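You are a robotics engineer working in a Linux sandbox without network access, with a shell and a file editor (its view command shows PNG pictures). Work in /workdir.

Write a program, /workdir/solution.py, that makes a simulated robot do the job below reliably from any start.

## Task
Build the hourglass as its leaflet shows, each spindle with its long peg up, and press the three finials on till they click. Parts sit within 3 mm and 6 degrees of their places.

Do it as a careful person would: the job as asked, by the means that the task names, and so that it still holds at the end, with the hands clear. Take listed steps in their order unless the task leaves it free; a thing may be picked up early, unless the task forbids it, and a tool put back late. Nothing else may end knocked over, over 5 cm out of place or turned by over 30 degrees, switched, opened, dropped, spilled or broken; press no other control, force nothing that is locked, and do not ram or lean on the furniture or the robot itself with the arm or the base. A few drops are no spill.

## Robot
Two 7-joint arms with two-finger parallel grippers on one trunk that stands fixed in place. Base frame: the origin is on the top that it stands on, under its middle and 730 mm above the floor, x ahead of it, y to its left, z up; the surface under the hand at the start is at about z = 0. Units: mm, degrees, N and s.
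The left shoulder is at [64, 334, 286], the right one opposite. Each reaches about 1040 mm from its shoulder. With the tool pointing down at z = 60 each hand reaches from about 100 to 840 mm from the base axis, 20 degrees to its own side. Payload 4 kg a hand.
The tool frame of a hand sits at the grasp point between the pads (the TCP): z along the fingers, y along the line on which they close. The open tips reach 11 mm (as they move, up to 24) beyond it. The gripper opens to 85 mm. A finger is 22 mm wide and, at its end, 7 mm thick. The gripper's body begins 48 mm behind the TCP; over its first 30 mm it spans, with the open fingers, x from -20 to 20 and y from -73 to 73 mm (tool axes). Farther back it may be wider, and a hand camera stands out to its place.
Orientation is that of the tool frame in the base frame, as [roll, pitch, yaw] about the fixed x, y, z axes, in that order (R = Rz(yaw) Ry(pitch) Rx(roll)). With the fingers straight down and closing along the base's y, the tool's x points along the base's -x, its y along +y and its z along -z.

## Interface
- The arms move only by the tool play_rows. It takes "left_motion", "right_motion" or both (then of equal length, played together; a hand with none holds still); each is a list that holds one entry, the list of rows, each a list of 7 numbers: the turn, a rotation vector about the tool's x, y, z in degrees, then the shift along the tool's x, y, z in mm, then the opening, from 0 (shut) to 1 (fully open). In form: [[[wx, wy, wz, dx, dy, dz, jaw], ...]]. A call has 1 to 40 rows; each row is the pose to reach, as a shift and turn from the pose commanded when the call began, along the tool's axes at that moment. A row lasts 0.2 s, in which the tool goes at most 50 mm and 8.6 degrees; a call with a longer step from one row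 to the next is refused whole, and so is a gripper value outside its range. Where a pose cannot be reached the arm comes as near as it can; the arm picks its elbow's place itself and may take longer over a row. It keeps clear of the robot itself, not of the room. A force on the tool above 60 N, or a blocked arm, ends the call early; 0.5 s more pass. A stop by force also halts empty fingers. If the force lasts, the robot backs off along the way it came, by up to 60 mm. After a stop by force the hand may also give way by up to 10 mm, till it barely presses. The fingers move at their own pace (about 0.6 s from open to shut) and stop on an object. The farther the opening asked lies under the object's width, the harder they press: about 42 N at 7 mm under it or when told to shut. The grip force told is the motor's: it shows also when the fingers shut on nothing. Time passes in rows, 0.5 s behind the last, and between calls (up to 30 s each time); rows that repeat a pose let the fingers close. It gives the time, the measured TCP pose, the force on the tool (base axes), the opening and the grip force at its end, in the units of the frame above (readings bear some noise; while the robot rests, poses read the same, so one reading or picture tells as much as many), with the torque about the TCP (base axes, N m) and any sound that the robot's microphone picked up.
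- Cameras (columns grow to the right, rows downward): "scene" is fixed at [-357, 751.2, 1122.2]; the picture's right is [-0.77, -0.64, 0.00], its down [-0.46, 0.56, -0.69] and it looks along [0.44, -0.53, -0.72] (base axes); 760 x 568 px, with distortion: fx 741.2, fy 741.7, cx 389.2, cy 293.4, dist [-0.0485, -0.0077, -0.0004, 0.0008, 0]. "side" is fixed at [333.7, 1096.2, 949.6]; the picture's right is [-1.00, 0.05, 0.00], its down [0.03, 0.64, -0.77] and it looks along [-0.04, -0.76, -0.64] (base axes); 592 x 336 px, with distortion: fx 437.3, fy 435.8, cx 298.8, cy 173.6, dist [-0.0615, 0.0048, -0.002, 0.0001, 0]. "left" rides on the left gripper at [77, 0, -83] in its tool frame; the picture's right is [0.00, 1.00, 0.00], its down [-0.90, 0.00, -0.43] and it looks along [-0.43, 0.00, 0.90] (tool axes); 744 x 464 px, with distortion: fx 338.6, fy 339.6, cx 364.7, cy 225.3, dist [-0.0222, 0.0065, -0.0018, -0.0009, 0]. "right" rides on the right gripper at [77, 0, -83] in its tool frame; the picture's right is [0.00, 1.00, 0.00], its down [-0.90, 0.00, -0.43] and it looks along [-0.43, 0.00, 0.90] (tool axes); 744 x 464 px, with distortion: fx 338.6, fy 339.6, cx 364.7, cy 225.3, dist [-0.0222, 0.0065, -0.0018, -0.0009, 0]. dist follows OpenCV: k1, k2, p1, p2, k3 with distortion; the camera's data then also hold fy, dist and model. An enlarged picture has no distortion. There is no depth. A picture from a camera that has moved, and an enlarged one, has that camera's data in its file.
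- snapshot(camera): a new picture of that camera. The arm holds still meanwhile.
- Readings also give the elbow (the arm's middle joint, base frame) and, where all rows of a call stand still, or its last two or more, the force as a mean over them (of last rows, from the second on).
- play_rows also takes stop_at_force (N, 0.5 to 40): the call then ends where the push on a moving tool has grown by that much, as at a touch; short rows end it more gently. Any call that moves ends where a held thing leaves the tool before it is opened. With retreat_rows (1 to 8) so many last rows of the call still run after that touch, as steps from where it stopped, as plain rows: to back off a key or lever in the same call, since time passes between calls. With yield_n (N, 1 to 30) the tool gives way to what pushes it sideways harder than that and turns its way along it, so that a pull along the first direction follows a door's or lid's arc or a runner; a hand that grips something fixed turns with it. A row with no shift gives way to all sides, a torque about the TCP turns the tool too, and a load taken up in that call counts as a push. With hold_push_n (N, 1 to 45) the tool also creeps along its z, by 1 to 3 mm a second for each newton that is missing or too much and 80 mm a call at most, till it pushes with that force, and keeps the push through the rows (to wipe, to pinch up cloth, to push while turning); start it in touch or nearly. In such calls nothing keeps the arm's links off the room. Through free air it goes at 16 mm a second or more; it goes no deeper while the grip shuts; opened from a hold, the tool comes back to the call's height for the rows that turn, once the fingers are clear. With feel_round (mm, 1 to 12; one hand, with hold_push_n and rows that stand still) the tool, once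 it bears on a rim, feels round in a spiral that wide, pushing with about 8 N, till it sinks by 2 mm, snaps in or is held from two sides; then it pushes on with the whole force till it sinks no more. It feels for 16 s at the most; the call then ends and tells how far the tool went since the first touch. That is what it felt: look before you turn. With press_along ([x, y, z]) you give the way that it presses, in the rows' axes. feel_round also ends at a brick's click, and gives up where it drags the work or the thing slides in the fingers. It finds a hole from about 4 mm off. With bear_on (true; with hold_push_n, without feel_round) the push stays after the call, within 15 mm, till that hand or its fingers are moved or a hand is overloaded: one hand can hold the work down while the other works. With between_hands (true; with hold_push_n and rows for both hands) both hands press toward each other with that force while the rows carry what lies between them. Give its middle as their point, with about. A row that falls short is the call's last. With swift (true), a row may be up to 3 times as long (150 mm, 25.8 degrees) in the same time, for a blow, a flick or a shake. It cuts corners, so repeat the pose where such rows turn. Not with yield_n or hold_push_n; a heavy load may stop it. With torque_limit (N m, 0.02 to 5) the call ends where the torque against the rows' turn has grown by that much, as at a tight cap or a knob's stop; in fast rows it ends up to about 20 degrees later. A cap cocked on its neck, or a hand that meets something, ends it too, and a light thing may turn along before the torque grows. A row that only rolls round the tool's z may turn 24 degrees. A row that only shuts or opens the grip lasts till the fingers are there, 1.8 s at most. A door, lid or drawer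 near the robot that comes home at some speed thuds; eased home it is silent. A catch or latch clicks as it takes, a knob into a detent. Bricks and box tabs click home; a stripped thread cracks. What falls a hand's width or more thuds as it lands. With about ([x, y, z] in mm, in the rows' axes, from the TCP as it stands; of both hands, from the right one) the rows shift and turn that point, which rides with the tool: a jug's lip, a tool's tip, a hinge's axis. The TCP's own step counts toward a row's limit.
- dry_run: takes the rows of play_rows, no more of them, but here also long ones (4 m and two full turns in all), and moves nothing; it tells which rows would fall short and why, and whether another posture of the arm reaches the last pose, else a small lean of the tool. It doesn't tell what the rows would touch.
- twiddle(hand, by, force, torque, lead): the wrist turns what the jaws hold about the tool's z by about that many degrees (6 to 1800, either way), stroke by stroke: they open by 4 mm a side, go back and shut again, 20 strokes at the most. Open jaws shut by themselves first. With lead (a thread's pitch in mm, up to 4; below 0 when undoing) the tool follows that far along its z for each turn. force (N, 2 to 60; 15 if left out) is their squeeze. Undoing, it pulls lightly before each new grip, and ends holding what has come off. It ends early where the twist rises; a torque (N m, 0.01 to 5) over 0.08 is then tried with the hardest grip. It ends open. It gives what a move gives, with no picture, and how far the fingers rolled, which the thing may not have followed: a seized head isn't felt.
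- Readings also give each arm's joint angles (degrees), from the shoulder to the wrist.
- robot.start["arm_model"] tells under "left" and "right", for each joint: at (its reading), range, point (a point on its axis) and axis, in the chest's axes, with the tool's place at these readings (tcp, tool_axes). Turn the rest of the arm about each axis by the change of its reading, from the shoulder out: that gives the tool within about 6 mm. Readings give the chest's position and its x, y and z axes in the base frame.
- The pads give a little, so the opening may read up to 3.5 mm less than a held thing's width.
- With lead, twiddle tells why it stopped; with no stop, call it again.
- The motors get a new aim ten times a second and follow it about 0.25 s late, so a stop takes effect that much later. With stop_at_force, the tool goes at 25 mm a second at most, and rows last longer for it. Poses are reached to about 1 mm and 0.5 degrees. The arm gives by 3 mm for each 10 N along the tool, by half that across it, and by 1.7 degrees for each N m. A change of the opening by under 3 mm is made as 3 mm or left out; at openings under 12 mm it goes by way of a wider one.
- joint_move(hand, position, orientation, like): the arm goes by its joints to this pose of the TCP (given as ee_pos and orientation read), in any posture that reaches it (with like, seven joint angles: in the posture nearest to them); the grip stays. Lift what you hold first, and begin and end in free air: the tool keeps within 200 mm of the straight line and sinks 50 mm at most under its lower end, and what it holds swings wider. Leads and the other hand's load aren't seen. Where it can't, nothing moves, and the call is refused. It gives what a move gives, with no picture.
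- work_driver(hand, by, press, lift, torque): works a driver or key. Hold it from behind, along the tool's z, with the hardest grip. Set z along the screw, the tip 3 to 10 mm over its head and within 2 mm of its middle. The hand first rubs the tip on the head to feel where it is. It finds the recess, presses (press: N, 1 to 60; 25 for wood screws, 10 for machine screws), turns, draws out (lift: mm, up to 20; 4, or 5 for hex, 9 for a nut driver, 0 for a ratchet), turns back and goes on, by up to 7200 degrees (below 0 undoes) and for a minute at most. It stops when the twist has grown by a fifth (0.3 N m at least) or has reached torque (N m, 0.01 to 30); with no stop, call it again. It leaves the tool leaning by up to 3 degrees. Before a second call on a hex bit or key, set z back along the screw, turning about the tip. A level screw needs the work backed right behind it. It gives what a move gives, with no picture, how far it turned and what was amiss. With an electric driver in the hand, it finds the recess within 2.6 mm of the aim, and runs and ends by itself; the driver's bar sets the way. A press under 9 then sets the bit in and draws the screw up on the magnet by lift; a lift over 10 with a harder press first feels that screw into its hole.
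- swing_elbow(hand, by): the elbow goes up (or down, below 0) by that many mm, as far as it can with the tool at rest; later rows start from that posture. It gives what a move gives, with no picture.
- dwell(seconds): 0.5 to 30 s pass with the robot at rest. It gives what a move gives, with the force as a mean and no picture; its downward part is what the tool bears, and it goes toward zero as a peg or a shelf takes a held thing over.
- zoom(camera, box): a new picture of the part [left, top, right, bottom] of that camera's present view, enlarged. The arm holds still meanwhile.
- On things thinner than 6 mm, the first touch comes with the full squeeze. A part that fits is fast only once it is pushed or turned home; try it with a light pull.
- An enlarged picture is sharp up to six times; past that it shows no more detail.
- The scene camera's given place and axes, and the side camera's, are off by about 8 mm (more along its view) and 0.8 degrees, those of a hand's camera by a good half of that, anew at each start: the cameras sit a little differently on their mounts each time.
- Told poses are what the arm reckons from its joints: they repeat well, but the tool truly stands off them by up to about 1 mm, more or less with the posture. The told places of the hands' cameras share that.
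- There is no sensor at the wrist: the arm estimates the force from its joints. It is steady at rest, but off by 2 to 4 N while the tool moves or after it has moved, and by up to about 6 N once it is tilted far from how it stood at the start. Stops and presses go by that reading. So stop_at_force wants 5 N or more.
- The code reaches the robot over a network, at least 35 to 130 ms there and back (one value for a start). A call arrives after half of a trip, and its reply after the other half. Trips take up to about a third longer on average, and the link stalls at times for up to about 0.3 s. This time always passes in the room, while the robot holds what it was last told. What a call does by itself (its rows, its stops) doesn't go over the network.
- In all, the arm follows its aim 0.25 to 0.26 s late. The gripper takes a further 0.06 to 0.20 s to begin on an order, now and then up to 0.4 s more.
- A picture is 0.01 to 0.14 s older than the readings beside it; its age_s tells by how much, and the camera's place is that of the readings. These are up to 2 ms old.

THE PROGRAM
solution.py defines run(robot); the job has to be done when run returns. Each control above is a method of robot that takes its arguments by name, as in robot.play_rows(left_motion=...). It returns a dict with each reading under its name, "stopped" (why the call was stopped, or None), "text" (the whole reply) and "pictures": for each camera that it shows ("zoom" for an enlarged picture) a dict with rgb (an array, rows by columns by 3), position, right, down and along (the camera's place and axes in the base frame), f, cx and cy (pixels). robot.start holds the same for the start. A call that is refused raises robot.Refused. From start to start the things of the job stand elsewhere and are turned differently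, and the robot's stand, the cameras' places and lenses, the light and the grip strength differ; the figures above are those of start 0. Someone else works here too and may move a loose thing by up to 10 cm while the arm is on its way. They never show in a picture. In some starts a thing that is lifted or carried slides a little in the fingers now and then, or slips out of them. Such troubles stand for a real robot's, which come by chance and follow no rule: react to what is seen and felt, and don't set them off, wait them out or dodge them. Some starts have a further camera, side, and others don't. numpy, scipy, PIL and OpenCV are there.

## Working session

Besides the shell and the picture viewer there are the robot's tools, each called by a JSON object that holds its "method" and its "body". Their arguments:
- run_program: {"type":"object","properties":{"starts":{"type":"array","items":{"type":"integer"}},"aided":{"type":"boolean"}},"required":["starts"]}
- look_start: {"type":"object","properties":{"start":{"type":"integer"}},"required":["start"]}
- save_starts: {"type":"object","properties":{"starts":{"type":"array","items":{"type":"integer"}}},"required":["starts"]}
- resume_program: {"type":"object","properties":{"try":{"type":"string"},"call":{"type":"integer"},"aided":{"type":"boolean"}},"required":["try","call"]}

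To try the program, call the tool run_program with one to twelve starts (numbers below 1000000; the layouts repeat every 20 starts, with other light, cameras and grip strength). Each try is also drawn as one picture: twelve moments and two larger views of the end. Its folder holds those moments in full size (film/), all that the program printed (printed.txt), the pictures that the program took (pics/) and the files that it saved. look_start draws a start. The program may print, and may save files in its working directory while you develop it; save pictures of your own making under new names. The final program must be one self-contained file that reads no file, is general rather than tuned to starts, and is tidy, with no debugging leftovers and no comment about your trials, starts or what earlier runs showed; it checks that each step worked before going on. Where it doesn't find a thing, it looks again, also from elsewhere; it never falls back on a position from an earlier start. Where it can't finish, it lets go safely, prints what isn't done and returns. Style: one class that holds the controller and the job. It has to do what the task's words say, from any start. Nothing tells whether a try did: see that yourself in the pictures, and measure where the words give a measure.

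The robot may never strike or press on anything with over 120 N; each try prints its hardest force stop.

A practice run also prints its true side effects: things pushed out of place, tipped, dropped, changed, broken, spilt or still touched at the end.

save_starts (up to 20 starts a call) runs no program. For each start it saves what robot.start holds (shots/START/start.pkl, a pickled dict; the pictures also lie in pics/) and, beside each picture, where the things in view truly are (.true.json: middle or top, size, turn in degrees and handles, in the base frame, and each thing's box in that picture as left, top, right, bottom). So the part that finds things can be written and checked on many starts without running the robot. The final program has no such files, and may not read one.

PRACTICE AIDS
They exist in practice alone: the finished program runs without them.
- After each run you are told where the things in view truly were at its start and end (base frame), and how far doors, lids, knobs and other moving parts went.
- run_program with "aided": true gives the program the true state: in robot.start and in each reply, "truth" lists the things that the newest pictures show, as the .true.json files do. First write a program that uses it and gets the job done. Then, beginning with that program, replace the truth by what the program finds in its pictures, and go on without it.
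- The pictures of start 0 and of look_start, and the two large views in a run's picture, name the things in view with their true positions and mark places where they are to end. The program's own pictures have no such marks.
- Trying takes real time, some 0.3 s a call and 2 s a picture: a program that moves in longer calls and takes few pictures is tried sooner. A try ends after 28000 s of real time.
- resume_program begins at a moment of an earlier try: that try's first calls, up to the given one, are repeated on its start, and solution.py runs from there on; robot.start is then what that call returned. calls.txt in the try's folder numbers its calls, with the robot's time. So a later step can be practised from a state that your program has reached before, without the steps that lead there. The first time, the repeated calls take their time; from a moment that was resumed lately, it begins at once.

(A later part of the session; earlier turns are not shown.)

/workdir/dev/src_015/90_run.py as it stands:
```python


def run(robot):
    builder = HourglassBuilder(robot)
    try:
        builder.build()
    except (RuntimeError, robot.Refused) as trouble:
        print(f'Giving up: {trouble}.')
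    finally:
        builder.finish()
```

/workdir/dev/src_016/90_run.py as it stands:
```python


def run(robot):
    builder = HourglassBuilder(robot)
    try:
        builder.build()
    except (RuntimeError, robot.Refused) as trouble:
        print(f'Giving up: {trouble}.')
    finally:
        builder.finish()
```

```bash
cd /workdir; cat src/50_job.py src/90_run.py
```

```text
    # ------------------------------------------------------------------------------------ handling

    def take_plan(self, hand, part, grasp):
        """The best way to come down on a part with a grasp, turned about the part's axis.

        It shuns what has missed. Where room is short the fingers open less, and at last they may brush like parts.
        """
        width, pose = width_for(part.kind, grasp), part.pose
        if abs(pose[2, 2]) <= 0.95 and part.kind != 'top':
            pose = aligned(part.kind, pose, pose_of(rotation=turn([0, -90, 0])))
        floor = carry_over(pose, rings_of(part.kind))[:, 2].min() + 1.5
        touch = ['table', part.name] + [other.name for other in self.built() if other.kind in DISCS and floor > 10]
        touch += [solid[0] for solid in self.solids() if top_of(solid) < floor + 1]
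        angles = range(0, 360, 120) if part.kind == 'top' else range(5 * self.setbacks % 15, 360, 15)
        tools = [pose @ spin(angle) @ grasp for angle in angles]
        tools = [shifted(tool, UP * max(floor - lowest_tip(tool, width), 0)) for tool in tools
                 if angle_between(tool[:3, 2], -UP) < 56 and abs(tool[2, 1]) < 0.3]
        tools = [tool for tool in tools if self.shuts_freely(tool, width, touch) and self.misses_like(tool) < 2]
        costs = np.array([angle_between(tool[:3, 2], -UP) + 100 * abs(tool[2, 1]) + 500 * self.misses_like(tool)
                          for tool in tools])
        strokes = [[shifted(tool, UP * height) for height in (75, 25, 0)] for tool in tools]
        fellows = [other.name for other in self.parts if other.kind == part.kind and other.place is None]
        ways = [(18, touch), (8, touch)] + [(6, touch + fellows)] * (self.setbacks > 1)
        plans = (self.plan(hand, strokes, width + play, touch=names, costs=costs) for play, names in ways)
        return next(filter(None, plans), None)

    def shuts_freely(self, tool, width, touch):
        """Whether nothing but the things named comes between the fingers as they shut to this width."""
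        tips = carry_over(tool, [[0, side * (width / 2 + 6), tip_reach(width) - 2] for side in (1, -1)])
        least = 4.5 - min(self.setbacks, 6) / 2
        return all(distance_to_solid(tips, solid).min() > least for solid in self.solids() if solid[0] not in touch)

    def misses_like(self, tool):
        """How often the fingers have missed a part at about this place and along this line."""
        return sum(np.linalg.norm((miss - tool)[:3, 3]) < 20 and abs(miss[:3, 1] @ tool[:3, 1]) > 0.9
                   for miss in self.misses)

    def put_plan(self, hand, load, place):
        """The best way to bring a held part to its place: a look from above, down into it, and away."""
        grasp, depth = np.linalg.inv(load.pose), DEPTH[load.kind]
        width, _, _, lowest = GRIP[load.kind]
        if angle_between(grasp[:3, 2], -UP) > 55 or lowest_tip(grasp, width) < lowest - 1.5:
            return None
        target, outward = self.foot().pose @ place, self.foot().pose[:3, :3] @ place[:3, 3] * [1, 1, 0] / HOLE_CIRCLE
        tools = [target @ spin(angle) @ grasp for angle in range(0, 360, 120 if load.kind == 'top' else 15)]
        tools = [tool for tool in tools if abs(tool[:3, 1] @ outward) < 0.75]
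        strokes, back = [], {'top': 45, 'finial': 15}.get(load.kind, 0)
        for tool in tools:
            aside = 25 * outward if load.kind == 'spindle' else -tool[:3, 0] * [1, 1, 0] * back
            strokes.append([shifted(tool, step) for step in (aside + UP * (depth + 25), UP * (depth + 5), 0, UP * 75)])
        costs = np.array([angle_between(tool[:3, 2], -UP) + 15 * (1 - tool[:3, 0] @ outward) for tool in tools])
        if load.kind == 'spindle' and strokes:
            eyes = np.array([(stroke[0] @ self.mount[hand])[:3, 3] for stroke in strokes])
            marks = [carry_over(self.foot().pose @ spin(angle), [58, 0, FOOT_FACE]) for angle in range(0, 360, 45)]
            costs += 120 * np.mean([~self.in_sight(eyes, mark) for mark in marks], 0)
        touch = [part.name for part in self.built() if part.kind in HOSTS[load.kind]]
        return self.plan(hand, strokes, width + 12, load, touch, costs)

    def holding(self, part, grasp):
        return SimpleNamespace(part=part, kind=part.kind, pose=np.linalg.inv(grasp), balks=0)

    def best_grasp(self, hand, part, place):
        """The grasp with which a hand would best put a spindle in its place, and the cost; or None."""
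        plans = (self.put_plan(hand, self.holding(part, grasp_on(part.kind, tilt)), place) for tilt in TILTS[:7])
        return next(filter(None, plans), None)

    def best_offer(self, kind, parts, place):
        """The plan to take one of these parts with the hand and grasp that lead best to its place, and that part."""
        offers = []
        for (cost, grasp), hand in itertools.product(grasps_on(kind), HANDS):
            if offers and min(offers)[0] < 2 * cost + 60:
                break
            if plans := [(plan, part) for part in parts if (plan := self.take_plan(hand, part, grasp))]:
                plan, part = min(plans, key=lambda offer: offer[0].cost)
                onward = (self.best_grasp(OTHER[hand], part, place) if kind == 'spindle'
                          else self.put_plan(hand, self.holding(part, grasp), place))
                offers.append((cost + plan.cost + (onward.cost if onward else 300), len(offers), plan, part))
        return min(offers)[2:] if offers else None

    def fetch(self, kind, place):
        """Picks up a part of this kind; those that have strayed come first, from the uppermost down."""
        parts = [part for part in self.parts if part.kind == kind and part.place is None]
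        if not parts or kind in self.last_seen:
            return self.search(kind, place)
        strays = [[part] for part in sorted(parts, key=lambda part: -part.pose[2, 3]) if part.stray]
        for choice in strays + [[part for part in parts if not part.stray]]:
            if offer := self.best_offer(kind, choice, place):
                return self.take(*offer)
        if self.setbacks % 12 == 3:
            self.review(centre_of(kind, parts[0].pose))
        elif self.setbacks % 4 == 3:
            self.push_clear(parts[0])
        raise RuntimeError(f'neither hand can get at the {kind}')

    def push_plan(self, hand, part):
        """The best way to push a part from where it lies out into free room, with the shut fingers."""
        centre, outline = centre_of(part.kind, part.pose), carry_over(part.pose, rings_of(part.kind))
        balls, floor, strokes, costs = np.array(part_balls(part.kind)), outline[:, 2].min(), [], []
        for heading in range(0, 360, 15):
            way = turn([0, 0, heading])[:, 0]
            room = [(self.room_at(carry_over(part.pose, balls[:, :3]) + way * far, part, floor) - balls[:, 3]).min()
                    for far in (0, 15, 40, 90)]
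            if min(room[1:]) < min(room[0] + 2, 10):
                continue
            start = np.r_[centre[:2], 0] + way * (((outline - centre) @ way).min() - 18)
            for quarter, tilt in itertools.product((90, 270, 0, 180), (0, 20, -20, 40, -40)):
                tool = pose_of(start) @ spin(heading + quarter) @ shut_tips(tilt)
                tool = shifted(tool, UP * (floor + 3 - lowest_tip(tool, 0)))
                strokes.append([shifted(tool, step) for step in (60 * UP, 0, 40 * way, 100 * way, 100 * way + 60 * UP)])
                costs.append(abs(tilt) + 20 * (quarter % 180 == 0) + 2 * max(110 - room[-1], 0))
        return self.plan(hand, strokes, 0, touch=['table', part.name], costs=np.array(costs))

    def push_clear(self, part):
        """Pushes a part that cannot be gripped, if that is possible. It is then looked for anew."""
        if plans := [plan for hand in HANDS if (plan := self.push_plan(hand, part))]:
            plan = min(plans, key=lambda plan: plan.cost)
            self.travel(plan)
            self.slide(plan.hand, opening=0, wait=2)
            if self.lower(plan.hand, plan.poses[1], 30) < 5:
                self.slide(plan.hand, plan.poses[3], pace=5, stop_at_force=10)
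            self.rise(plan.hand, 60)
        self.strike_off(part)

    def take(self, plan, part):
        """Measures a part from above, grips it and lifts it."""
        hand, grasp = plan.hand, np.linalg.inv(part.pose) @ plan.poses[-1]
        self.travel(plan)
        self.slide(hand, opening=plan.opening)
        self.measure_part(hand, part)
        goal = part.pose @ grasp
        self.as_planned(goal, plan.poses[-1])
        self.slide(hand, shifted(goal, UP * 75))
        if self.lower(hand, goal, 25) > 12 or not self.grip(hand, part):
            self.slide(hand, opening=plan.opening)
            self.rise(hand, 75)
            self.strike_off(part)
            self.misses.append(goal)
            raise RuntimeError(f'the {hand} hand has missed the {part.kind}')
        self.rise(hand, 55)

    def as_planned(self, goal, planned):
        """Insists that a measured goal lies so near to the planned one that the plan still holds."""
        shift, twist = gap_between(planned, goal)
        if np.linalg.norm(shift) > 10 or np.linalg.norm(twist) > 8:
            raise RuntimeError('things have shifted since the move was planned')

    def grip(self, hand, part):
        """Shuts the fingers on a part, and tells whether they have it."""
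        self.slide(hand, opening=0, wait=3)
        pose = np.linalg.inv(self.tool(hand)) @ part.pose
        if abs(self.width(hand) - width_for(part.kind, np.linalg.inv(pose))) > 4:
            return False
        across = centre_of(part.kind, pose)[1] if part.kind != 'spindle' else pose[1, 3]
        self.load[hand] = self.holding(part, np.linalg.inv(shifted(pose, [0, -across, 0])))
        return True

    def let_go(self, hand, opening):
        """Eases off, opens the fingers and leaves the part where it is."""
        load, self.load[hand] = self.load[hand], None
        load.part.pose = self.tool(hand) @ load.pose
        if (push := self.state[hand + '_ft_force'][2]) > 5:
            self.rise(hand, 0.3 * (push - 2))
        self.slide(hand, opening=opening, wait=2)

    def meetings(self, giver, grasp):
        """Pairs of plans by which both hands meet on a spindle, low over the table."""
        taker, load = OTHER[giver], self.load[giver]
        side, foot = np.sign(self.arms[taker].shoulder[1]), self.foot().pose[:3, 3]
        spots = np.array(list(itertools.product((250, 330, 410), range(-240, 241, 120), (130, 230, 330))), float)
        dislike = np.abs(spots - [350, 0, 0]) @ [1, 1, 3] + np.linalg.norm(spots - foot, axis=1) / 2
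        for spot in spots[np.argsort(dislike)]:
            for axis in ([0, side, 1], [0, side, 1.7], [-0.7, side, 1.3], [0.7, side, 1.3]):
                poses = [pose_of(spot, axes_from(axis, UP)) @ spin(angle) for angle in range(0, 360, 30)]
                tools = [[tool] for pose in poses if (tool := pose @ np.linalg.inv(load.pose))[2, 2] < -0.3]
                if giving := self.plan(giver, tools, 0, load, least=25):
                    pose = giving.poses[0] @ load.pose
                    along, across = pose[:3, 2], np.cross(giving.poses[0][:3, 2], pose[:3, 2])
                    goals = [pose_of(pose[:3, 3], axes_from(along, across * way)) @ grasp for way in (1, -1)]
                    strokes = [[shifted(goal, along * back) for back in (70, 35, 0)] for goal in goals]
                    centres, radii, _ = self.balls(giver, giving.track, 40, None)
                    if taking := self.plan(taker, strokes, 40, other=(centres[0], radii), least=5):
                        yield giving, taking

    def hand_over(self, giver, place):
        """Passes a spindle to the other hand, which takes it from its upper end. Tells whether that is possible."""
        taker, load = OTHER[giver], self.load[giver]
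        onward = self.best_grasp(taker, load.part, place)
        if not onward or abs(load.pose[2, 2]) > 0.6 or np.linalg.inv(load.pose)[2, 3] > 30:
            return False
        pairs = list(itertools.islice(self.meetings(giver, np.linalg.inv(onward.load.pose)), 6))
        if not pairs:
            return False
        giving, taking = min(pairs, key=lambda pair: pair[0].cost + pair[1].cost)
        grasp = np.linalg.inv(giving.poses[0] @ load.pose) @ taking.poses[-1]
        self.travel(giving)
        self.travel(taking, make_room=False)
        self.slide(taker, opening=40)
        self.measure_load(giver)
        load.part.pose = self.tool(giver) @ load.pose
        goal = load.part.pose @ grasp
        self.as_planned(goal, taking.poses[-1])
        before = shifted(goal, load.part.pose[:3, 2] * 55)
        self.slide(taker, before)
        if self.slide(taker, goal, pace=5, stop_at_force=10)['stopped'] or not self.grip(taker, load.part):
            self.slide(taker, opening=40)
            self.slide(taker, before, pace=15)
            raise RuntimeError(f'the {taker} hand has missed the spindle')
        self.load[giver] = None
        self.slide(giver, opening=40, wait=2)
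        self.slide(giver, self.tool(giver) @ pose_of([0, 0, -70]), pace=20)
        return True

    def set_down(self, hand):
        """Sets a held part on a free spot between the arms, upright if it can, so that it may be taken anew."""
        load = self.load[hand]
        spots = np.array(list(itertools.product(range(220, 461, 60), range(-240, 241, 60), [40])), float)
        dislike = np.linalg.norm(spots - [330, 0, 40], axis=1) / 8 + np.maximum(140 - self.room_at(spots, load.part), 0)
        rests, targets, costs = [(9, 90), (20, 80)] if load.kind == 'spindle' else RESTS[load.kind], [], []
        for spot, cost in zip(spots[np.argsort(dislike)[:8]], np.sort(dislike)):
            for (height, tilt), heading in itertools.product(rests, range(0, 360, 30)):
                for roll in range(0, 360, 180) if 0 < tilt < 180 else [0]:
                    rest = pose_of(UP * height, turn([0, 0, heading]) @ turn([0, tilt, 0]))
                    tool = aligned_grasp(rest, roll, load)
                    if angle_between(tool[:3, 2], -UP) < (82 if load.kind == 'spindle' else 66):
                        targets.append(shifted(tool, (spot - centre_of(load.kind, rest)) * [1, 1, 0]))
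                        costs.append(cost + 2 * tilt + 20 * height * (load.kind == 'spindle') + 30 * rest[0, 2])
        plan = self.plan(hand, [[shifted(tool, UP * height) for height in (40, 0, 75)] for tool in targets],
                         GRIP[load.kind][0] + 16, load, ['table'], np.array(costs))
        if not plan:
            raise RuntimeError(f'there is no spot to set the {load.kind} on')
        target = plan.poses[1] @ load.pose
        self.travel(plan)
        self.measure_load(hand)
        goal = target @ np.linalg.inv(load.pose)
        self.as_planned(goal, plan.poses[1])
        self.lower(hand, goal, 15, 4)
        self.let_go(hand, plan.opening)
        load.part.pose = target
        self.rise(hand, 75)

    # ------------------------------------------------------------------------------------ building

    def insert(self, plan, place):
        """Lowers a held part into its place, lets go of it and looks whether it sits there."""
        hand, load, part = plan.hand, plan.load, plan.load.part
        turned_place = np.linalg.inv(self.foot().pose) @ plan.poses[2] @ load.pose
        self.travel(plan)
        self.slide(hand)
        self.measure_load(hand)
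        self.measure_assembly(hand, load.kind)
        goal, depth = self.foot().pose @ turned_place @ np.linalg.inv(load.pose), DEPTH[load.kind]
        self.as_planned(goal, plan.poses[2])
        clicks, enough = self.clicks, min(depth / 2, 4.5)
        self.lower(hand, goal, depth + 5, 6)
        for coaxing in ({}, {'feel_round': 3}):
            if self.tool(hand)[2, 3] - goal[2, 3] > enough and self.clicks == clicks:
                self.bear_down(hand, 10, **coaxing)
        if not -4.5 < self.tool(hand)[2, 3] - goal[2, 3] <= enough and self.clicks == clicks:
            load.balks += 1
            self.slide(hand, shifted(goal, UP * (depth + 25)), pace=10)
            if load.balks == 2:
                self.find_assembly()
            raise RuntimeError(f'the {load.kind} does not come to rest in its place')
        if load.kind == 'finial':
            self.press(hand, clicks, [15])
        self.let_go(hand, plan.opening)
        self.rise(hand, 75)
        part.clicked = load.kind == 'finial' and self.clicks > clicks
        if not part.clicked and not self.in_place([self.view(hand, [(load.kind, part.pose)], 45)], load.kind, place):
            self.strike_off(part)
            raise RuntimeError(f'the {load.kind} is not seen in its place')
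        part.place, part.pose = place, self.foot().pose @ place

    def press(self, hand, clicks, pushes):
        """Presses down on one spot, harder and harder, till more than so many clicks have been heard."""
        spot = self.tool(hand)
        for push in pushes:
            if self.clicks <= clicks:
                self.bear_down(hand, push, shifted(spot, UP * (self.tool(hand)[2, 3] - spot[2, 3])))

    def press_plan(self, hand, part):
        """The best way to bring the shut finger tips down on a finial; tilted ones bear with their lower edge."""
        crest = part.pose @ pose_of(UP * BULK['finial'][0][2])
        turns = list(itertools.product(range(0, 360, 15), TILTS))
        tools = [crest @ spin(angle) @ shut_tips(tilt, np.clip(-tilt / 2, -12, 12)) for angle, tilt in turns]
        return self.plan(hand, [[shifted(tool, UP * 45), tool] for tool in tools], 0, touch=[part.name],
                         costs=np.array([5 * abs(tilt) for _, tilt in turns]))

    def press_home(self, part):
        """Presses a finial that sits on its peg till it clicks."""
        plans = [plan for hand in HANDS if (plan := self.press_plan(hand, part))]
        if not plans:
            raise RuntimeError('neither hand can get at the finial')
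        plan = min(plans, key=lambda plan: plan.cost)
        hand, stance, clicks = plan.hand, np.linalg.inv(part.pose) @ plan.poses[1], self.clicks
        self.slide(hand, opening=0, wait=2)
        self.travel(plan)
        self.measure_assembly(hand, 'finial')
        self.as_planned(part.pose @ stance, plan.poses[1])
        if abs(self.lower(hand, part.pose @ stance, 15, 5)) < 8:
            self.press(hand, clicks, (15, 25, 35, 45))
        self.rise(hand, 60)
        part.clicked = self.clicks > clicks
        if not part.clicked:
            raise RuntimeError('the finial does not click')

    def advance(self, kind, place):
        """Does the next thing that a step of the leaflet needs."""
        hand = next((hand for hand in HANDS if self.load[hand]), None)
        if not self.foot():
            self.search('foot', np.eye(4))
        elif not hand:
            self.fetch(kind, place)
        elif self.load[hand].balks < 3 and (plan := self.put_plan(hand, self.load[hand], place)):
            self.insert(plan, place)
        elif kind != 'spindle' or not self.hand_over(hand, place):
            self.set_down(hand)

    def persist(self, attempts, done, action, *arguments):
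        """Repeats an action, whatever setbacks it meets, till something is done. Tells whether it is."""
        self.setbacks, self.misses = 0, []
        for _ in range(attempts):
            if done():
                break
            try:
                action(*arguments)
            except (RuntimeError, ValueError, self.robot.Refused) as setback:
                self.setbacks += 1
                print(f'Setback: {setback}.')
        return done()

    def build(self):
        self.survey()
        for kind, place in LEAFLET:
            self.persist(ATTEMPTS, lambda: self.part_at(place) or self.vain_searches > 2, self.advance, kind, place)
            if not (part := self.part_at(place)):
                return
            if kind == 'finial':
                self.persist(8, lambda: part.clicked, self.press_home, part)

    def undone(self):
        return [kind for kind, place in LEAFLET
                if not (part := self.part_at(place)) or kind == 'finial' and not part.clicked]

    def finish(self):
        """Sets down what is still held, takes the hands away and tells how the job stands."""
        for hand in HANDS:
            self.persist(5, lambda: not self.load[hand], self.set_down, hand)
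            self.persist(3, lambda: self.tool(hand)[2, 3] > 350, self.park, hand)
        print('Not done: ' + ', '.join(self.undone()) + '.' if self.undone() else 'The hourglass is built.')


def run(robot):
    builder = HourglassBuilder(robot)
    try:
        builder.build()
    except (RuntimeError, ValueError, robot.Refused) as trouble:
        print(f'Giving up: {trouble}.')
    finally:
        builder.finish()
```

```bash
cd /workdir; cat src/10_head.py src/15_shapes.py
```

```text
"""Builds the hourglass: cork seat, sand glass, three spindles, top and three finials on the foot.

Lengths are in mm and angles in degrees. A pose is a 4 x 4 matrix in the base frame. Every part is
a solid of revolution; its own z runs along its axis and points up in the finished hourglass.
"""
import contextlib
import functools
import itertools
import re
from types import SimpleNamespace

import cv2
import numpy as np
from scipy.ndimage import gaussian_filter1d
from scipy.spatial import cKDTree
from scipy.spatial.transform import Rotation

HANDS = ('left', 'right')
OTHER = {'left': 'right', 'right': 'left'}
UP = np.array([0.0, 0.0, 1.0])

# The parts. Each has its origin in the middle of its underside; a spindle has it in its middle bead.
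HOLE_CIRCLE = 45.0
FOOT_FACE, RECESS_FLOOR, SEAT_FLOOR, SEAT_HEIGHT, TOP_FACE = 22.0, 17.0, 5.0, 14.0, 16.0
SHOULDER, SHORT_TIP, LONG_TIP, PEG_WIDTH, CRADLE_HEIGHT = 70.0, -81.0, 96.0, 9.8, 21.0
DISCS = ('foot', 'top')
COUNTS = {'foot': 1, 'seat': 1, 'glass': 1, 'spindle': 3, 'top': 1, 'finial': 3}
BULK = {  # cylinders that enclose a part: radius, from, to
    'foot': [(61, 0, 22)],
    'seat': [(19, 0, 14)],
    'glass': [(27, 10, 134), (14, 0, 144)],
    'spindle': [(9, -70, 70), (5, -81, 96)],
    'top': [(61, 0, 16), (14, 16, 32)],
    'finial': [(11, 0, 25)],
}
GRIP = {  # width between the pads, height of the point that they hold, its depth behind the tips, lowest place of a tip
    'seat': (38, 14.5, 10, 6.5),
    'glass': (53.5, 112, 18, 0),
    'spindle': (17.5, 62, 10, -70),
    'top': (27.5, 25, 10, 18.5),
    'finial': (21.5, 12, 10, 2),
}
DEPTH = {'seat': 5, 'glass': 9, 'spindle': 11, 'top': 26, 'finial': 10}  # how far a part sinks in, or onto, its hosts
HOSTS = {'seat': ['foot'], 'glass': ['foot', 'seat'], 'spindle': ['foot'], 'top': ['foot', 'spindle', 'glass'],
         'finial': ['top', 'spindle']}
ATTEMPTS = 28  # actions that one step of the leaflet may take
TILTS = (0, 12, -12, 24, -24, 36, -36, 46, -46)

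# The hand in its tool frame, without the fingers, as balls: x, y, z, radius.
HAND_BALLS = [(0, 0, -275, 50), (0, 0, -235, 44), (0, 0, -195, 42), (0, 0, -160, 42), (0, 0, -125, 43),
              (0, 18, -76, 29), (0, -18, -76, 29), (58, 30, -155, 28), (58, 0, -155, 28), (58, -30, -155, 28),
              (80, 0, -99, 24), (-44, 0, -101, 26)]
JAW_SPAN = 85.0

CAMERA_SLACK = np.array([4, 4, 8, 0.6, 0.6, 0.6])  # how far its told place and turn may be off
TRUSTED = 30  # the edges of a view err together: they count as no more than so many
HEADINGS = np.array([[np.cos(angle), np.sin(angle)] for angle in np.radians(range(-123, 124, 3))])  # of possible walls
SILL_DEPTH = 80  # how far a window sill may stand out from a wall
SILL_LOW, SILL_HIGH = 390, 475  # and between which heights
STATIONS = np.array([  # where the cameras aim, so that their views cover the table within the arms' reach
    [450, 50, 0], [400, 450, 0], [100, 600, 0], [130, 180, 0], [130, -150, 0],
    [550, -300, 0], [380, -550, 0], [80, -650, 0], [300, -900, 0]], float)


# ---------------------------------------------------------------------------------------- geometry

def turn(vector):
    """Rotation matrix, or matrices, of rotation vectors in degrees."""
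    return Rotation.from_rotvec(vector, degrees=True).as_matrix()


def pose_of(place=(0, 0, 0), rotation=np.eye(3)):
    pose = np.eye(4)
    pose[:3, :3], pose[:3, 3] = rotation, place
    return pose


def spin(angle):
    """A turn about z, as a pose."""
    return pose_of(rotation=turn([0, 0, angle]))


def shifted(pose, by):
    return pose_of(pose[:3, 3] + by, pose[:3, :3])


def carry_over(pose, points):
    return np.asarray(points, float) @ pose[:3, :3].T + pose[:3, 3]


def unit(vector):
    return vector / np.linalg.norm(vector, axis=-1, keepdims=True)


def axes_from(z, x):
    """The rotation with this z and with its x as near as may be to the given one."""
    z = unit(np.asarray(z, float))
    y = unit(np.cross(z, x))
    return np.c_[np.cross(y, z), y, z]


def angle_between(a, b):
    return np.degrees(np.arccos(np.clip(unit(a) @ unit(b), -1, 1)))


def gap_between(a, b):
    """Shift and turn from one pose to another, in the axes of the first."""
    step = np.linalg.inv(a) @ b
    return step[:3, 3], Rotation.from_matrix(step[:3, :3]).as_rotvec(degrees=True)


def bearing_of(vector):
    return np.degrees(np.arctan2(vector[1], vector[0]))


def cylinder(name, pose, radius, low, high):
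    return name, pose @ pose_of([0, 0, (low + high) / 2]), (0, 0, (high - low) / 2, radius)


def block(name, low, high, pose=np.eye(4)):
    low, high = np.array(low, float), np.array(high, float)
    return name, pose @ pose_of((low + high) / 2), (*np.abs(high - low) / 2, 0)


def distance_to_solid(points, solid):
    """Signed distance of points from an upright cylinder or a block."""
    _, pose, size = solid
    over = np.abs((points - pose[:3, 3]) @ pose[:3, :3]) - size[:3]
    x, y, z = over[..., 0], over[..., 1], over[..., 2]
    flat = np.hypot(np.maximum(x, 0), np.maximum(y, 0)) + np.minimum(np.maximum(x, y), 0) - size[3]
    return np.hypot(np.maximum(flat, 0), np.maximum(z, 0)) + np.minimum(np.maximum(flat, z), 0)


def top_of(solid):
    _, pose, size = solid
    return pose[2, 3] + np.abs(pose[2, :3]) @ size[:3] + np.hypot(*pose[2, :2]) * size[3]


# -------------------------------------------------------------------------------------- kinematics

def arm_from_model(model, chest):
    """The arm stretched out: the steps from joint to joint, and which way each joint turns."""
    rotation, shift, points, axes = np.eye(3), np.zeros(3), [], []
    for point, axis, reading in zip(np.array(model['point']), unit(np.array(model['axis'])), model['at']):
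        points.append(rotation @ point + shift)
        axes.append(rotation @ axis)
        back = turn(-reading * axis)
        shift, rotation = rotation @ (point - back @ point) + shift, rotation @ back
    points = np.array(points + [rotation @ model['tcp'] + shift]) + chest
    return SimpleNamespace(
        steps=np.diff(points, axis=0, prepend=0), signs=np.round(np.sum(axes, axis=1)), limits=np.array(model['range']),
        tool=np.round(rotation @ np.array(model['tool_axes']).T), shoulder=np.r_[points[0, :2], points[1, 2]],
        lengths=np.diff(points[1::2, 2]))


def joint_turns(joint, angles):
    """The joints turn about z and y by turns."""
    i, k = ((0, 1), (2, 0))[joint % 2]
    rotations = np.tile(np.eye(3), (len(angles), 1, 1))
    rotations[:, i, i] = rotations[:, k, k] = np.cos(angles)
    rotations[:, k, i], rotations[:, i, k] = np.sin(angles), -np.sin(angles)
    return rotations


def forward(arm, postures):
    """Tool poses, joint places and joint axes of a stack of postures."""
    angles = np.radians(np.atleast_2d(postures)) * arm.signs
    rotation, place, places, axes = np.tile(np.eye(3), (len(angles), 1, 1)), 0, [], []
    for joint in range(7):
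        place = place + rotation @ arm.steps[joint]
        places.append(place)
        axes.append(rotation[:, :, 2 - joint % 2] * arm.signs[joint])
        rotation = rotation @ joint_turns(joint, angles[:, joint])
    tools = np.tile(np.eye(4), (len(angles), 1, 1))
    tools[:, :3, :3], tools[:, :3, 3] = rotation @ arm.tool, place + rotation @ arm.steps[7]
    return tools, np.stack(places, 1), np.stack(axes, 1)


def follow(arm, postures, goals, rounds=5):
    """The nearest postures that put the tool at the goals, and whether they get there."""
    for _ in range(rounds):
        tools, places, axes = forward(arm, postures)
        twist = Rotation.from_matrix(goals[:, :3, :3] @ tools[:, :3, :3].transpose(0, 2, 1)).as_rotvec()
        miss = np.c_[goals[:, :3, 3] - tools[:, :3, 3], 300 * twist]
        effect = np.concatenate([np.cross(axes, tools[:, None, :3, 3] - places), 300 * axes], 2)
        pull = np.linalg.solve(effect.transpose(0, 2, 1) @ effect + 25 * np.eye(6), miss[..., None])
        postures = postures + np.clip(np.degrees(effect @ pull)[..., 0], -20, 20)
    return postures, np.linalg.norm(miss, axis=1) < 1


def rough_postures(arm, goals, swings=np.arange(-80, 81, 20)):
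    """Postures for each goal with the elbow swung round, and the index of the goal of each."""
    upper, fore, hand = arm.lengths
    reach = goals[:, :3, 3] - hand * goals[:, :3, 2] - arm.shoulder
    span = np.linalg.norm(reach, axis=1)
    within = np.flatnonzero((span > upper - fore + 1) & (span < upper + fore - 1))
    grid = np.meshgrid(within, np.radians(swings), [1, -1], [1, -1], indexing='ij')
    index, swing, lean, cock = (values.ravel() for values in grid)
    along, span = unit(reach[index]), span[index, None]
    side = unit(np.cross(UP, along) + 1e-9)
    out = np.cross(along, side) * np.cos(swing)[:, None] + side * np.sin(swing)[:, None]
    ahead = (upper ** 2 - fore ** 2 + span ** 2) / (2 * span)
    elbow = along * ahead + out * np.sqrt(upper ** 2 - ahead ** 2)
    rotation, angles = np.tile(np.eye(3), (len(index), 1, 1)), []
    for link, sign in ((elbow, lean), (along * span - elbow, 1), (goals[index, :3, 2], cock)):
        x, y, z = np.einsum('nji,nj->in', rotation, unit(link))
        angles += [np.arctan2(sign * y, sign * x), sign * np.arccos(np.clip(z, -1, 1))]
        rotation = rotation @ joint_turns(0, angles[-2]) @ joint_turns(1, angles[-1])
    rest = rotation.transpose(0, 2, 1) @ goals[index, :3, :3] @ arm.tool.T
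    angles.append(np.arctan2(rest[:, 1, 0], rest[:, 0, 0]))
    return np.degrees(np.stack(angles, 1)) * arm.signs, index


def joint_room(arm, postures):
    """How far each joint is from its nearer end."""
    return np.minimum(postures - arm.limits[:, 0], arm.limits[:, 1] - postures)


def awkwardness(arm, postures):
    """The cost of being near a joint's end, or near a stretched elbow or wrist."""
    ends = np.maximum([25, 15, 25, 12, 25, 15, 25] - joint_room(arm, postures), 0).sum(1)
    return 2 * ends + np.maximum(25 - np.abs(postures[:, 5]), 0) + 2 * np.maximum(25 - postures[:, 3], 0)


def tip_reach(opening):
    """How far the finger tips stand beyond the TCP: they swing on 57 mm links."""
    return np.sqrt(57 ** 2 - (opening / 2 - 7) ** 2) - 32.8


def hand_balls(opening, load=None):
    """The hand as balls in the tool frame, and which of them are finger tips or the held part."""
    half, tip = opening / 2, tip_reach(opening)
    links = [(0, side * y, z, radius) for side in (1, -1) for y, z, radius in
             ((51 + half / 6, -75, 21), (half + 26, tip - 52, 19), (half + 9, tip - 44, 17))]
    tips = [(x, side * (half + 6.5), tip - back, 8) for side in (1, -1) for x in (5, -5) for back in (7, 18, 29)]
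    if load is not None:
        tips += [(*carry_over(load.pose, ball[:3]), ball[3]) for ball in part_balls(load.kind)]
    balls = np.array(HAND_BALLS + links + tips, float)
    return balls, np.arange(len(balls)) >= len(balls) - len(tips)


def finger_blocks(tool, opening):
    """The fingers as blocks, to tell what they hide."""
    half, tip = opening / 2, tip_reach(opening)
    return [block('finger', [-width, side * (half + near), tip - far], [width, side * (half + out), tip - back], tool)
            for side in (1, -1) for width, near, out, back, far in ((11.5, 0.3, 14, -1, 40), (19, 0, 45, 38, 90))]


def centre_of(kind, pose):
    return carry_over(pose, [0, 0, np.mean(BULK[kind][0][1:])])


def overlapping(*parts):
    """Whether two parts would take up the same room."""
    return any(distance_to_solid(centre_of(one.kind, one.pose), cylinder('', two.pose, *BULK[two.kind][0])) < 5
               for one, two in itertools.permutations(parts))


def part_balls(kind):
    """A part as balls in its own frame: x, y, z, radius."""
    radius, low, high = BULK[kind][0]
    if kind == 'top':
        return [(*turn([0, 0, angle]) @ [47, 0, 7], 16) for angle in range(0, 360, 30)]
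    low, high = (SHORT_TIP, LONG_TIP) if kind == 'spindle' else (low, high)
    count = int(np.ceil((high - low) / radius / 1.5))
    return [(0, 0, z, radius + 1) for z in np.linspace(low, high, 2 * count + 1)[1::2]]


def lowest_tip(tool, width):
    """The height of the lowest corner of the finger tips."""
    corners = [[x, y, tip_reach(width)] for x in (-11, 11) for y in (-width / 2 - 7, width / 2 + 7)]
    return carry_over(tool, corners)[:, 2].min()


def shut_tips(tilt, aside=0):
    """The tool's pose with its shut finger tips pointing down at the origin, tilted about the closing line.

    aside: how far the origin lies from the middle of the tips, along the tool's x.
    """
    return pose_of(rotation=np.diag([1.0, -1, -1]) @ turn([0, tilt, 0])) @ pose_of([-aside, 0, -tip_reach(0)])


def grasp_on(kind, tilt, height=None):
    """The tool's pose on a part. At tilt 0 it comes from the upper end; it tilts about the closing line."""
    width, usual, depth, lowest = GRIP[kind]
    rotation = np.diag([1.0, -1, -1]) @ turn([0, tilt, 0])
    tool = pose_of(UP * (height or usual) - rotation[:, 2] * (tip_reach(width) - depth), rotation)
    return shifted(tool, UP * max(lowest - lowest_tip(tool, width), 0)) if abs(tilt) <= 90 and not height else tool


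def grasps_on(kind):
    """The grasps to pick a part up with, the plainest first, each with a cost for how far it is from that."""
    if kind == 'spindle':
        return [(cost + 3 * abs(lean), grasp_on(kind, side * (90 + lean), height))
                for height, cost in ((-7.5, 0), (-62, 100), (62, 400), (87, 480))
                for lean in (0, 24, -24) for side in (1, -1)]
    return [(2 * abs(tilt), spin(angle) @ grasp_on(kind, tilt)) for tilt in TILTS + (90, -90, 134, -134, 180)
            for angle in (range(0, 120, 15) if kind == 'top' else [0])]


def width_for(kind, grasp):
    """The width of a part between the pads; a spindle may be taken by its long peg."""
    by_peg = kind == 'spindle' and carry_over(grasp, [0, 0, 14])[2] > SHOULDER + 8
    return PEG_WIDTH if by_peg else GRIP[kind][0]


def aligned(kind, pose, like):
    """A part's pose, turned about its axis as near to another as its symmetry allows."""
    if kind in DISCS:
        return max((pose @ spin(angle) for angle in (0, 120, 240)), key=lambda turned: turned[:3, 0] @ like[:3, 0])
    return pose_of(pose[:3, 3], axes_from(pose[:3, 2], like[:3, 0]))


def aligned_grasp(rest, roll, load):
    """The tool's pose with which a held part takes a rest, with the closing line level."""
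    across = np.linalg.inv(load.pose)[:3, 1]
    return rest @ spin(roll + 90 - bearing_of(across)) @ np.linalg.inv(load.pose)


def gaps_to_balls(centres, radii, others, other_radii):
    """The least gap between each set of balls and some further balls."""
    squares = (centres ** 2).sum(2)[..., None] + (others ** 2).sum(1) - 2 * centres @ others.T
    return (np.sqrt(np.maximum(squares, 0)) - radii[:, None] - other_radii).min((1, 2))



# -------------------------------------------------------------------------------------------- shapes

def mirrored(half, about):
    return [(radius, 2 * about - height) for radius, height in reversed(half)] + half


TURNING = [(8.9, 0.7), (8, 2.8), (6.5, 4.5), (6.6, 5.3), (7.8, 9.2), (8.5, 13.8), (8.1, 19.1), (6.6, 27.7), (5.5, 34.4),
           (5.2, 41.5), (5.7, 43.7), (7.3, 45.3), (8.3, 47), (8.3, 48.6), (7.5, 50.2), (6, 51.6), (8.9, 53.7),
           (8.9, 69.8), (4.9, 69.8)]
BULB = [(3.4, 72.1), (8.4, 77.6), (14.7, 84.2), (20.7, 93.5), (25.5, 104.3), (26.9, 112), (25.7, 120.1), (22.2, 127.3),
        (14, 133.7), (13.8, 143), (12.9, 144), (0, 144)]
MOULDING = [(60.6, -14), (61.2, -11), (60.7, -8.2), (59.7, -6.6), (58.1, -5.4), (59.2, -2.4), (57.6, 0)]
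PROFILES = {  # radius and height, from the middle of the underside round to the middle of the upper side
    'foot': [(0, 4), (56.3, 4.2), (59.1, 5.9), *np.add(MOULDING, [0, FOOT_FACE]), (20.1, 22), (19.1, 21),
             (19.1, 17.1), (0, 17)],
    'top': [(0, 0), (58, 0), *np.add(MOULDING, [0, TOP_FACE]), (20, 16), (13.7, 18), (13.8, 27), (12.5, 30.8), (0, 32)],
    'seat': [(0, 0), (17.8, 0), (18.8, 0.8), (18.9, 14), (15.4, 14), (14.4, 12.9), (14.5, 5), (0, 5)],
    'glass': mirrored(BULB, 72),
    'sand': [(0, 9.5), (12.2, 9.5), (21.2, 17.5), (24.2, 23.4), (25.7, 32.3), (0, 44.6)],
    'spindle': [(0, -81), (3.6, -81), (4.9, -79.9), *mirrored(TURNING, 0), (4.9, 94.4), (3.4, 95.7), (0, 95.7)],
    'finial': [(0, 0), (10, 0), (10.7, 0.5), (10.9, 9.1), (8.7, 10.5), (9.7, 13), (10.2, 16), (9.3, 19.8), (7.2, 22.9),
               (3.6, 24.8), (0, 25)],
    'blind hole': [(7, 22), (5.95, 22), (5.05, 21.1)],
    'through hole': [(7, 16), (5.45, 16), (5.45, 15)],
}
HOLES = [spin(angle) @ pose_of([HOLE_CIRCLE, 0, 0]) for angle in (0, 120, 240)]
DETAILS = {'foot': [('blind hole', hole) for hole in HOLES], 'top': [('through hole', hole) for hole in HOLES],
           'glass': [('sand', np.eye(4))]}
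OPAQUE = {'glass': 'sand'}
SEAT_TURNED_OVER = pose_of(UP * SEAT_HEIGHT, turn([0, 180, 0]))
LEAFLET = [  # the steps in their order: a kind of part and its place on the foot
    ('seat', pose_of(UP * RECESS_FLOOR)),
    ('glass', pose_of(UP * (RECESS_FLOOR + SEAT_FLOOR))),
    *(('spindle', shifted(hole, UP * (FOOT_FACE + SHOULDER))) for hole in HOLES),
    ('top', pose_of(UP * (FOOT_FACE + 2 * SHOULDER))),
    *(('finial', shifted(hole, UP * (FOOT_FACE + 2 * SHOULDER + TOP_FACE))) for hole in HOLES),
]

SHADES = {  # least and greatest warmth, rosiness and lightness against the table
    'foot': ((0.08, 0.03, -1.3), (0.85, 0.35, 0.4)), 'top': ((0.08, 0.03, -1.3), (0.85, 0.35, 0.4)),
    'seat': ((0.35, -0.2, -0.8), (1.1, -0.01, 0.4)), 'finial': ((0.45, -0.1, -1), (1.4, 0.15, 0.4)),
    'spindle': ((0.12, -0.25, -0.25), (0.65, -0.03, 1.5)), 'glass': ((-1, -0.15, -0.6), (-0.08, 0.15, 1)),
}
# The share of a part's edges that must be found for it to be there, to be well seen, and to sit in its place.
LEAST_SHARE = {'foot': 0.42, 'top': 0.45, 'seat': 0.48, 'glass': 0.38, 'spindle': 0.5, 'finial': 0.52}
GOOD_SHARE = {'foot': 0.6, 'top': 0.65, 'seat': 0.65, 'glass': 0.5, 'spindle': 0.65, 'finial': 0.7}
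PLACED_SHARE = {'top': 0.5, 'seat': 0.6, 'glass': 0.39, 'spindle': 0.42, 'finial': 0.55}
RESTS = {  # how a part may lie on the table: the height of its origin and its tilt, the usual way first
    'foot': [(0, 0)], 'top': [(0, 0)], 'seat': [(0, 0), (14, 180), (19, 90)], 'glass': [(0, 0), (27, 90)],
    'spindle': [(CRADLE_HEIGHT, 90), (9, 90), (12, 90)], 'finial': [(0, 0), (12, 96)],
}
PERCHES = {'top': (186,), 'finial': (178,)}  # heights at which a fallen part may come to lie on what is built


def at_rest(kind, pose, leeway=1):
    """A pose set exactly to the rest that it is close to, if there is one."""
    axis, centre, (radius, low, high) = pose[:3, 2], centre_of(kind, pose), BULK[kind][0]
    for height, tilt in sorted(RESTS[kind], key=lambda rest: abs(rest[0] - pose[2, 3])):
        rotation = axes_from(turn([0, 0, bearing_of(axis)]) @ turn([0, tilt, 0]) @ UP, pose[:3, 0])
        rest = pose_of(UP * height, rotation)
        step = centre - centre_of(kind, rest)
        lean = angle_between(axis, rotation[:, 2]) * max(2 * radius, high - low)
        if abs(step[2]) < 3.5 * leeway and lean < 250 * leeway:
            return shifted(rest, step * [1, 1, 0])
    return pose


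@functools.cache
def rings_of(shape):
    """Points on the convex hull of a shape."""
    corners = cv2.convexHull(np.array(PROFILES[shape], np.float32))[:, 0]
    turns = turn([[0, 0, angle] for angle in range(0, 360, 15)])
    return np.concatenate([turns @ [radius, 0, height] for radius, height in corners])


@functools.cache
def surface_of(shape):
    """Samples of a profile's sides, samples of its rims, and a map of what lies inside it."""
    profile = np.array(PROFILES[shape], float)
    steps = np.diff(profile, axis=0)
    normals, spacing = unit(steps[:, ::-1] * [1, -1]), 0.8 + profile[:, 0].max() / 35
    sides = [(*start + step * share, *normal) for start, step, normal in zip(profile, steps, normals) if normal[0]
             for share in np.linspace(0, 1, 2 * int(np.ceil(np.linalg.norm(step) / spacing)) + 1)[1::2]]
    rims = [(*corner, angle, *before, *after) for corner, before, after in zip(profile[1:], normals, normals[1:])
            for angle in np.linspace(0, 2 * np.pi, int(2 * np.pi * corner[0] / spacing), endpoint=False)]
    inside = cv2.fillPoly(np.zeros((1000, 260), np.uint8), [np.round((profile + [0, 100]) * 4).astype(np.int32)], 1)
    return np.array(sides).T, np.array(rims).T, inside > 0


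def within(shape, pose, points):
    x, y, z = np.moveaxis((points - pose[:3, 3]) @ pose[:3, :3], -1, 0)
    rows, columns = np.clip(4 * z + 400.5, 0, 999), np.minimum(4 * np.hypot(x, y) + 0.5, 259)
    return surface_of(shape)[2][rows.astype(int), columns.astype(int)]


def edges_of(shape, pose, eye):
    """Points on the outlines and creases that a shape turns to an eye, and the way across each."""
    sides, rims, _ = surface_of(shape)
    eye = (eye - pose[:3, 3]) @ pose[:3, :3]
    bearing, reach = np.arctan2(eye[1], eye[0]), np.hypot(eye[0], eye[1]) + 1e-6

    def ring(radius, height, angle):
        return np.c_[radius * np.cos(angle), radius * np.sin(angle), height]

    radius, height, out, up = sides
    cosine = (radius - up / out * (eye[2] - height)) / reach
    radius, height, out, up, cosine = np.tile(np.vstack([sides, cosine])[:, np.abs(cosine) < 1], 2)
    angle = bearing + np.arccos(cosine) * np.repeat([1, -1], len(cosine) // 2)
    points, across = ring(radius, height, angle), ring(out, up, angle)
    radius, height, angle, *normals = rims
    first, second = (out * (reach * np.cos(angle - bearing) - radius) + up * (eye[2] - height) > 0
                     for out, up in (normals[:2], normals[2:]))
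    sharp = normals[0] * normals[2] + normals[1] * normals[3] < 0.77
    corners, outward = ring(radius, height, angle), ring(normals[0] + normals[2], normals[1] + normals[3], angle)
    square = unit(np.cross(ring(1, 0 * angle, angle + np.pi / 2), eye - corners))
    square *= np.sign((square * outward).sum(1, keepdims=True) + 1e-9)
    shown = (first != second) | (first & sharp)
    outward = np.r_[across, unit(outward[shown])]
    points, across = np.r_[points, corners[shown]], np.r_[across, square[shown]]
    return carry_over(pose, points), across @ pose[:3, :3].T, outward @ pose[:3, :3].T
```

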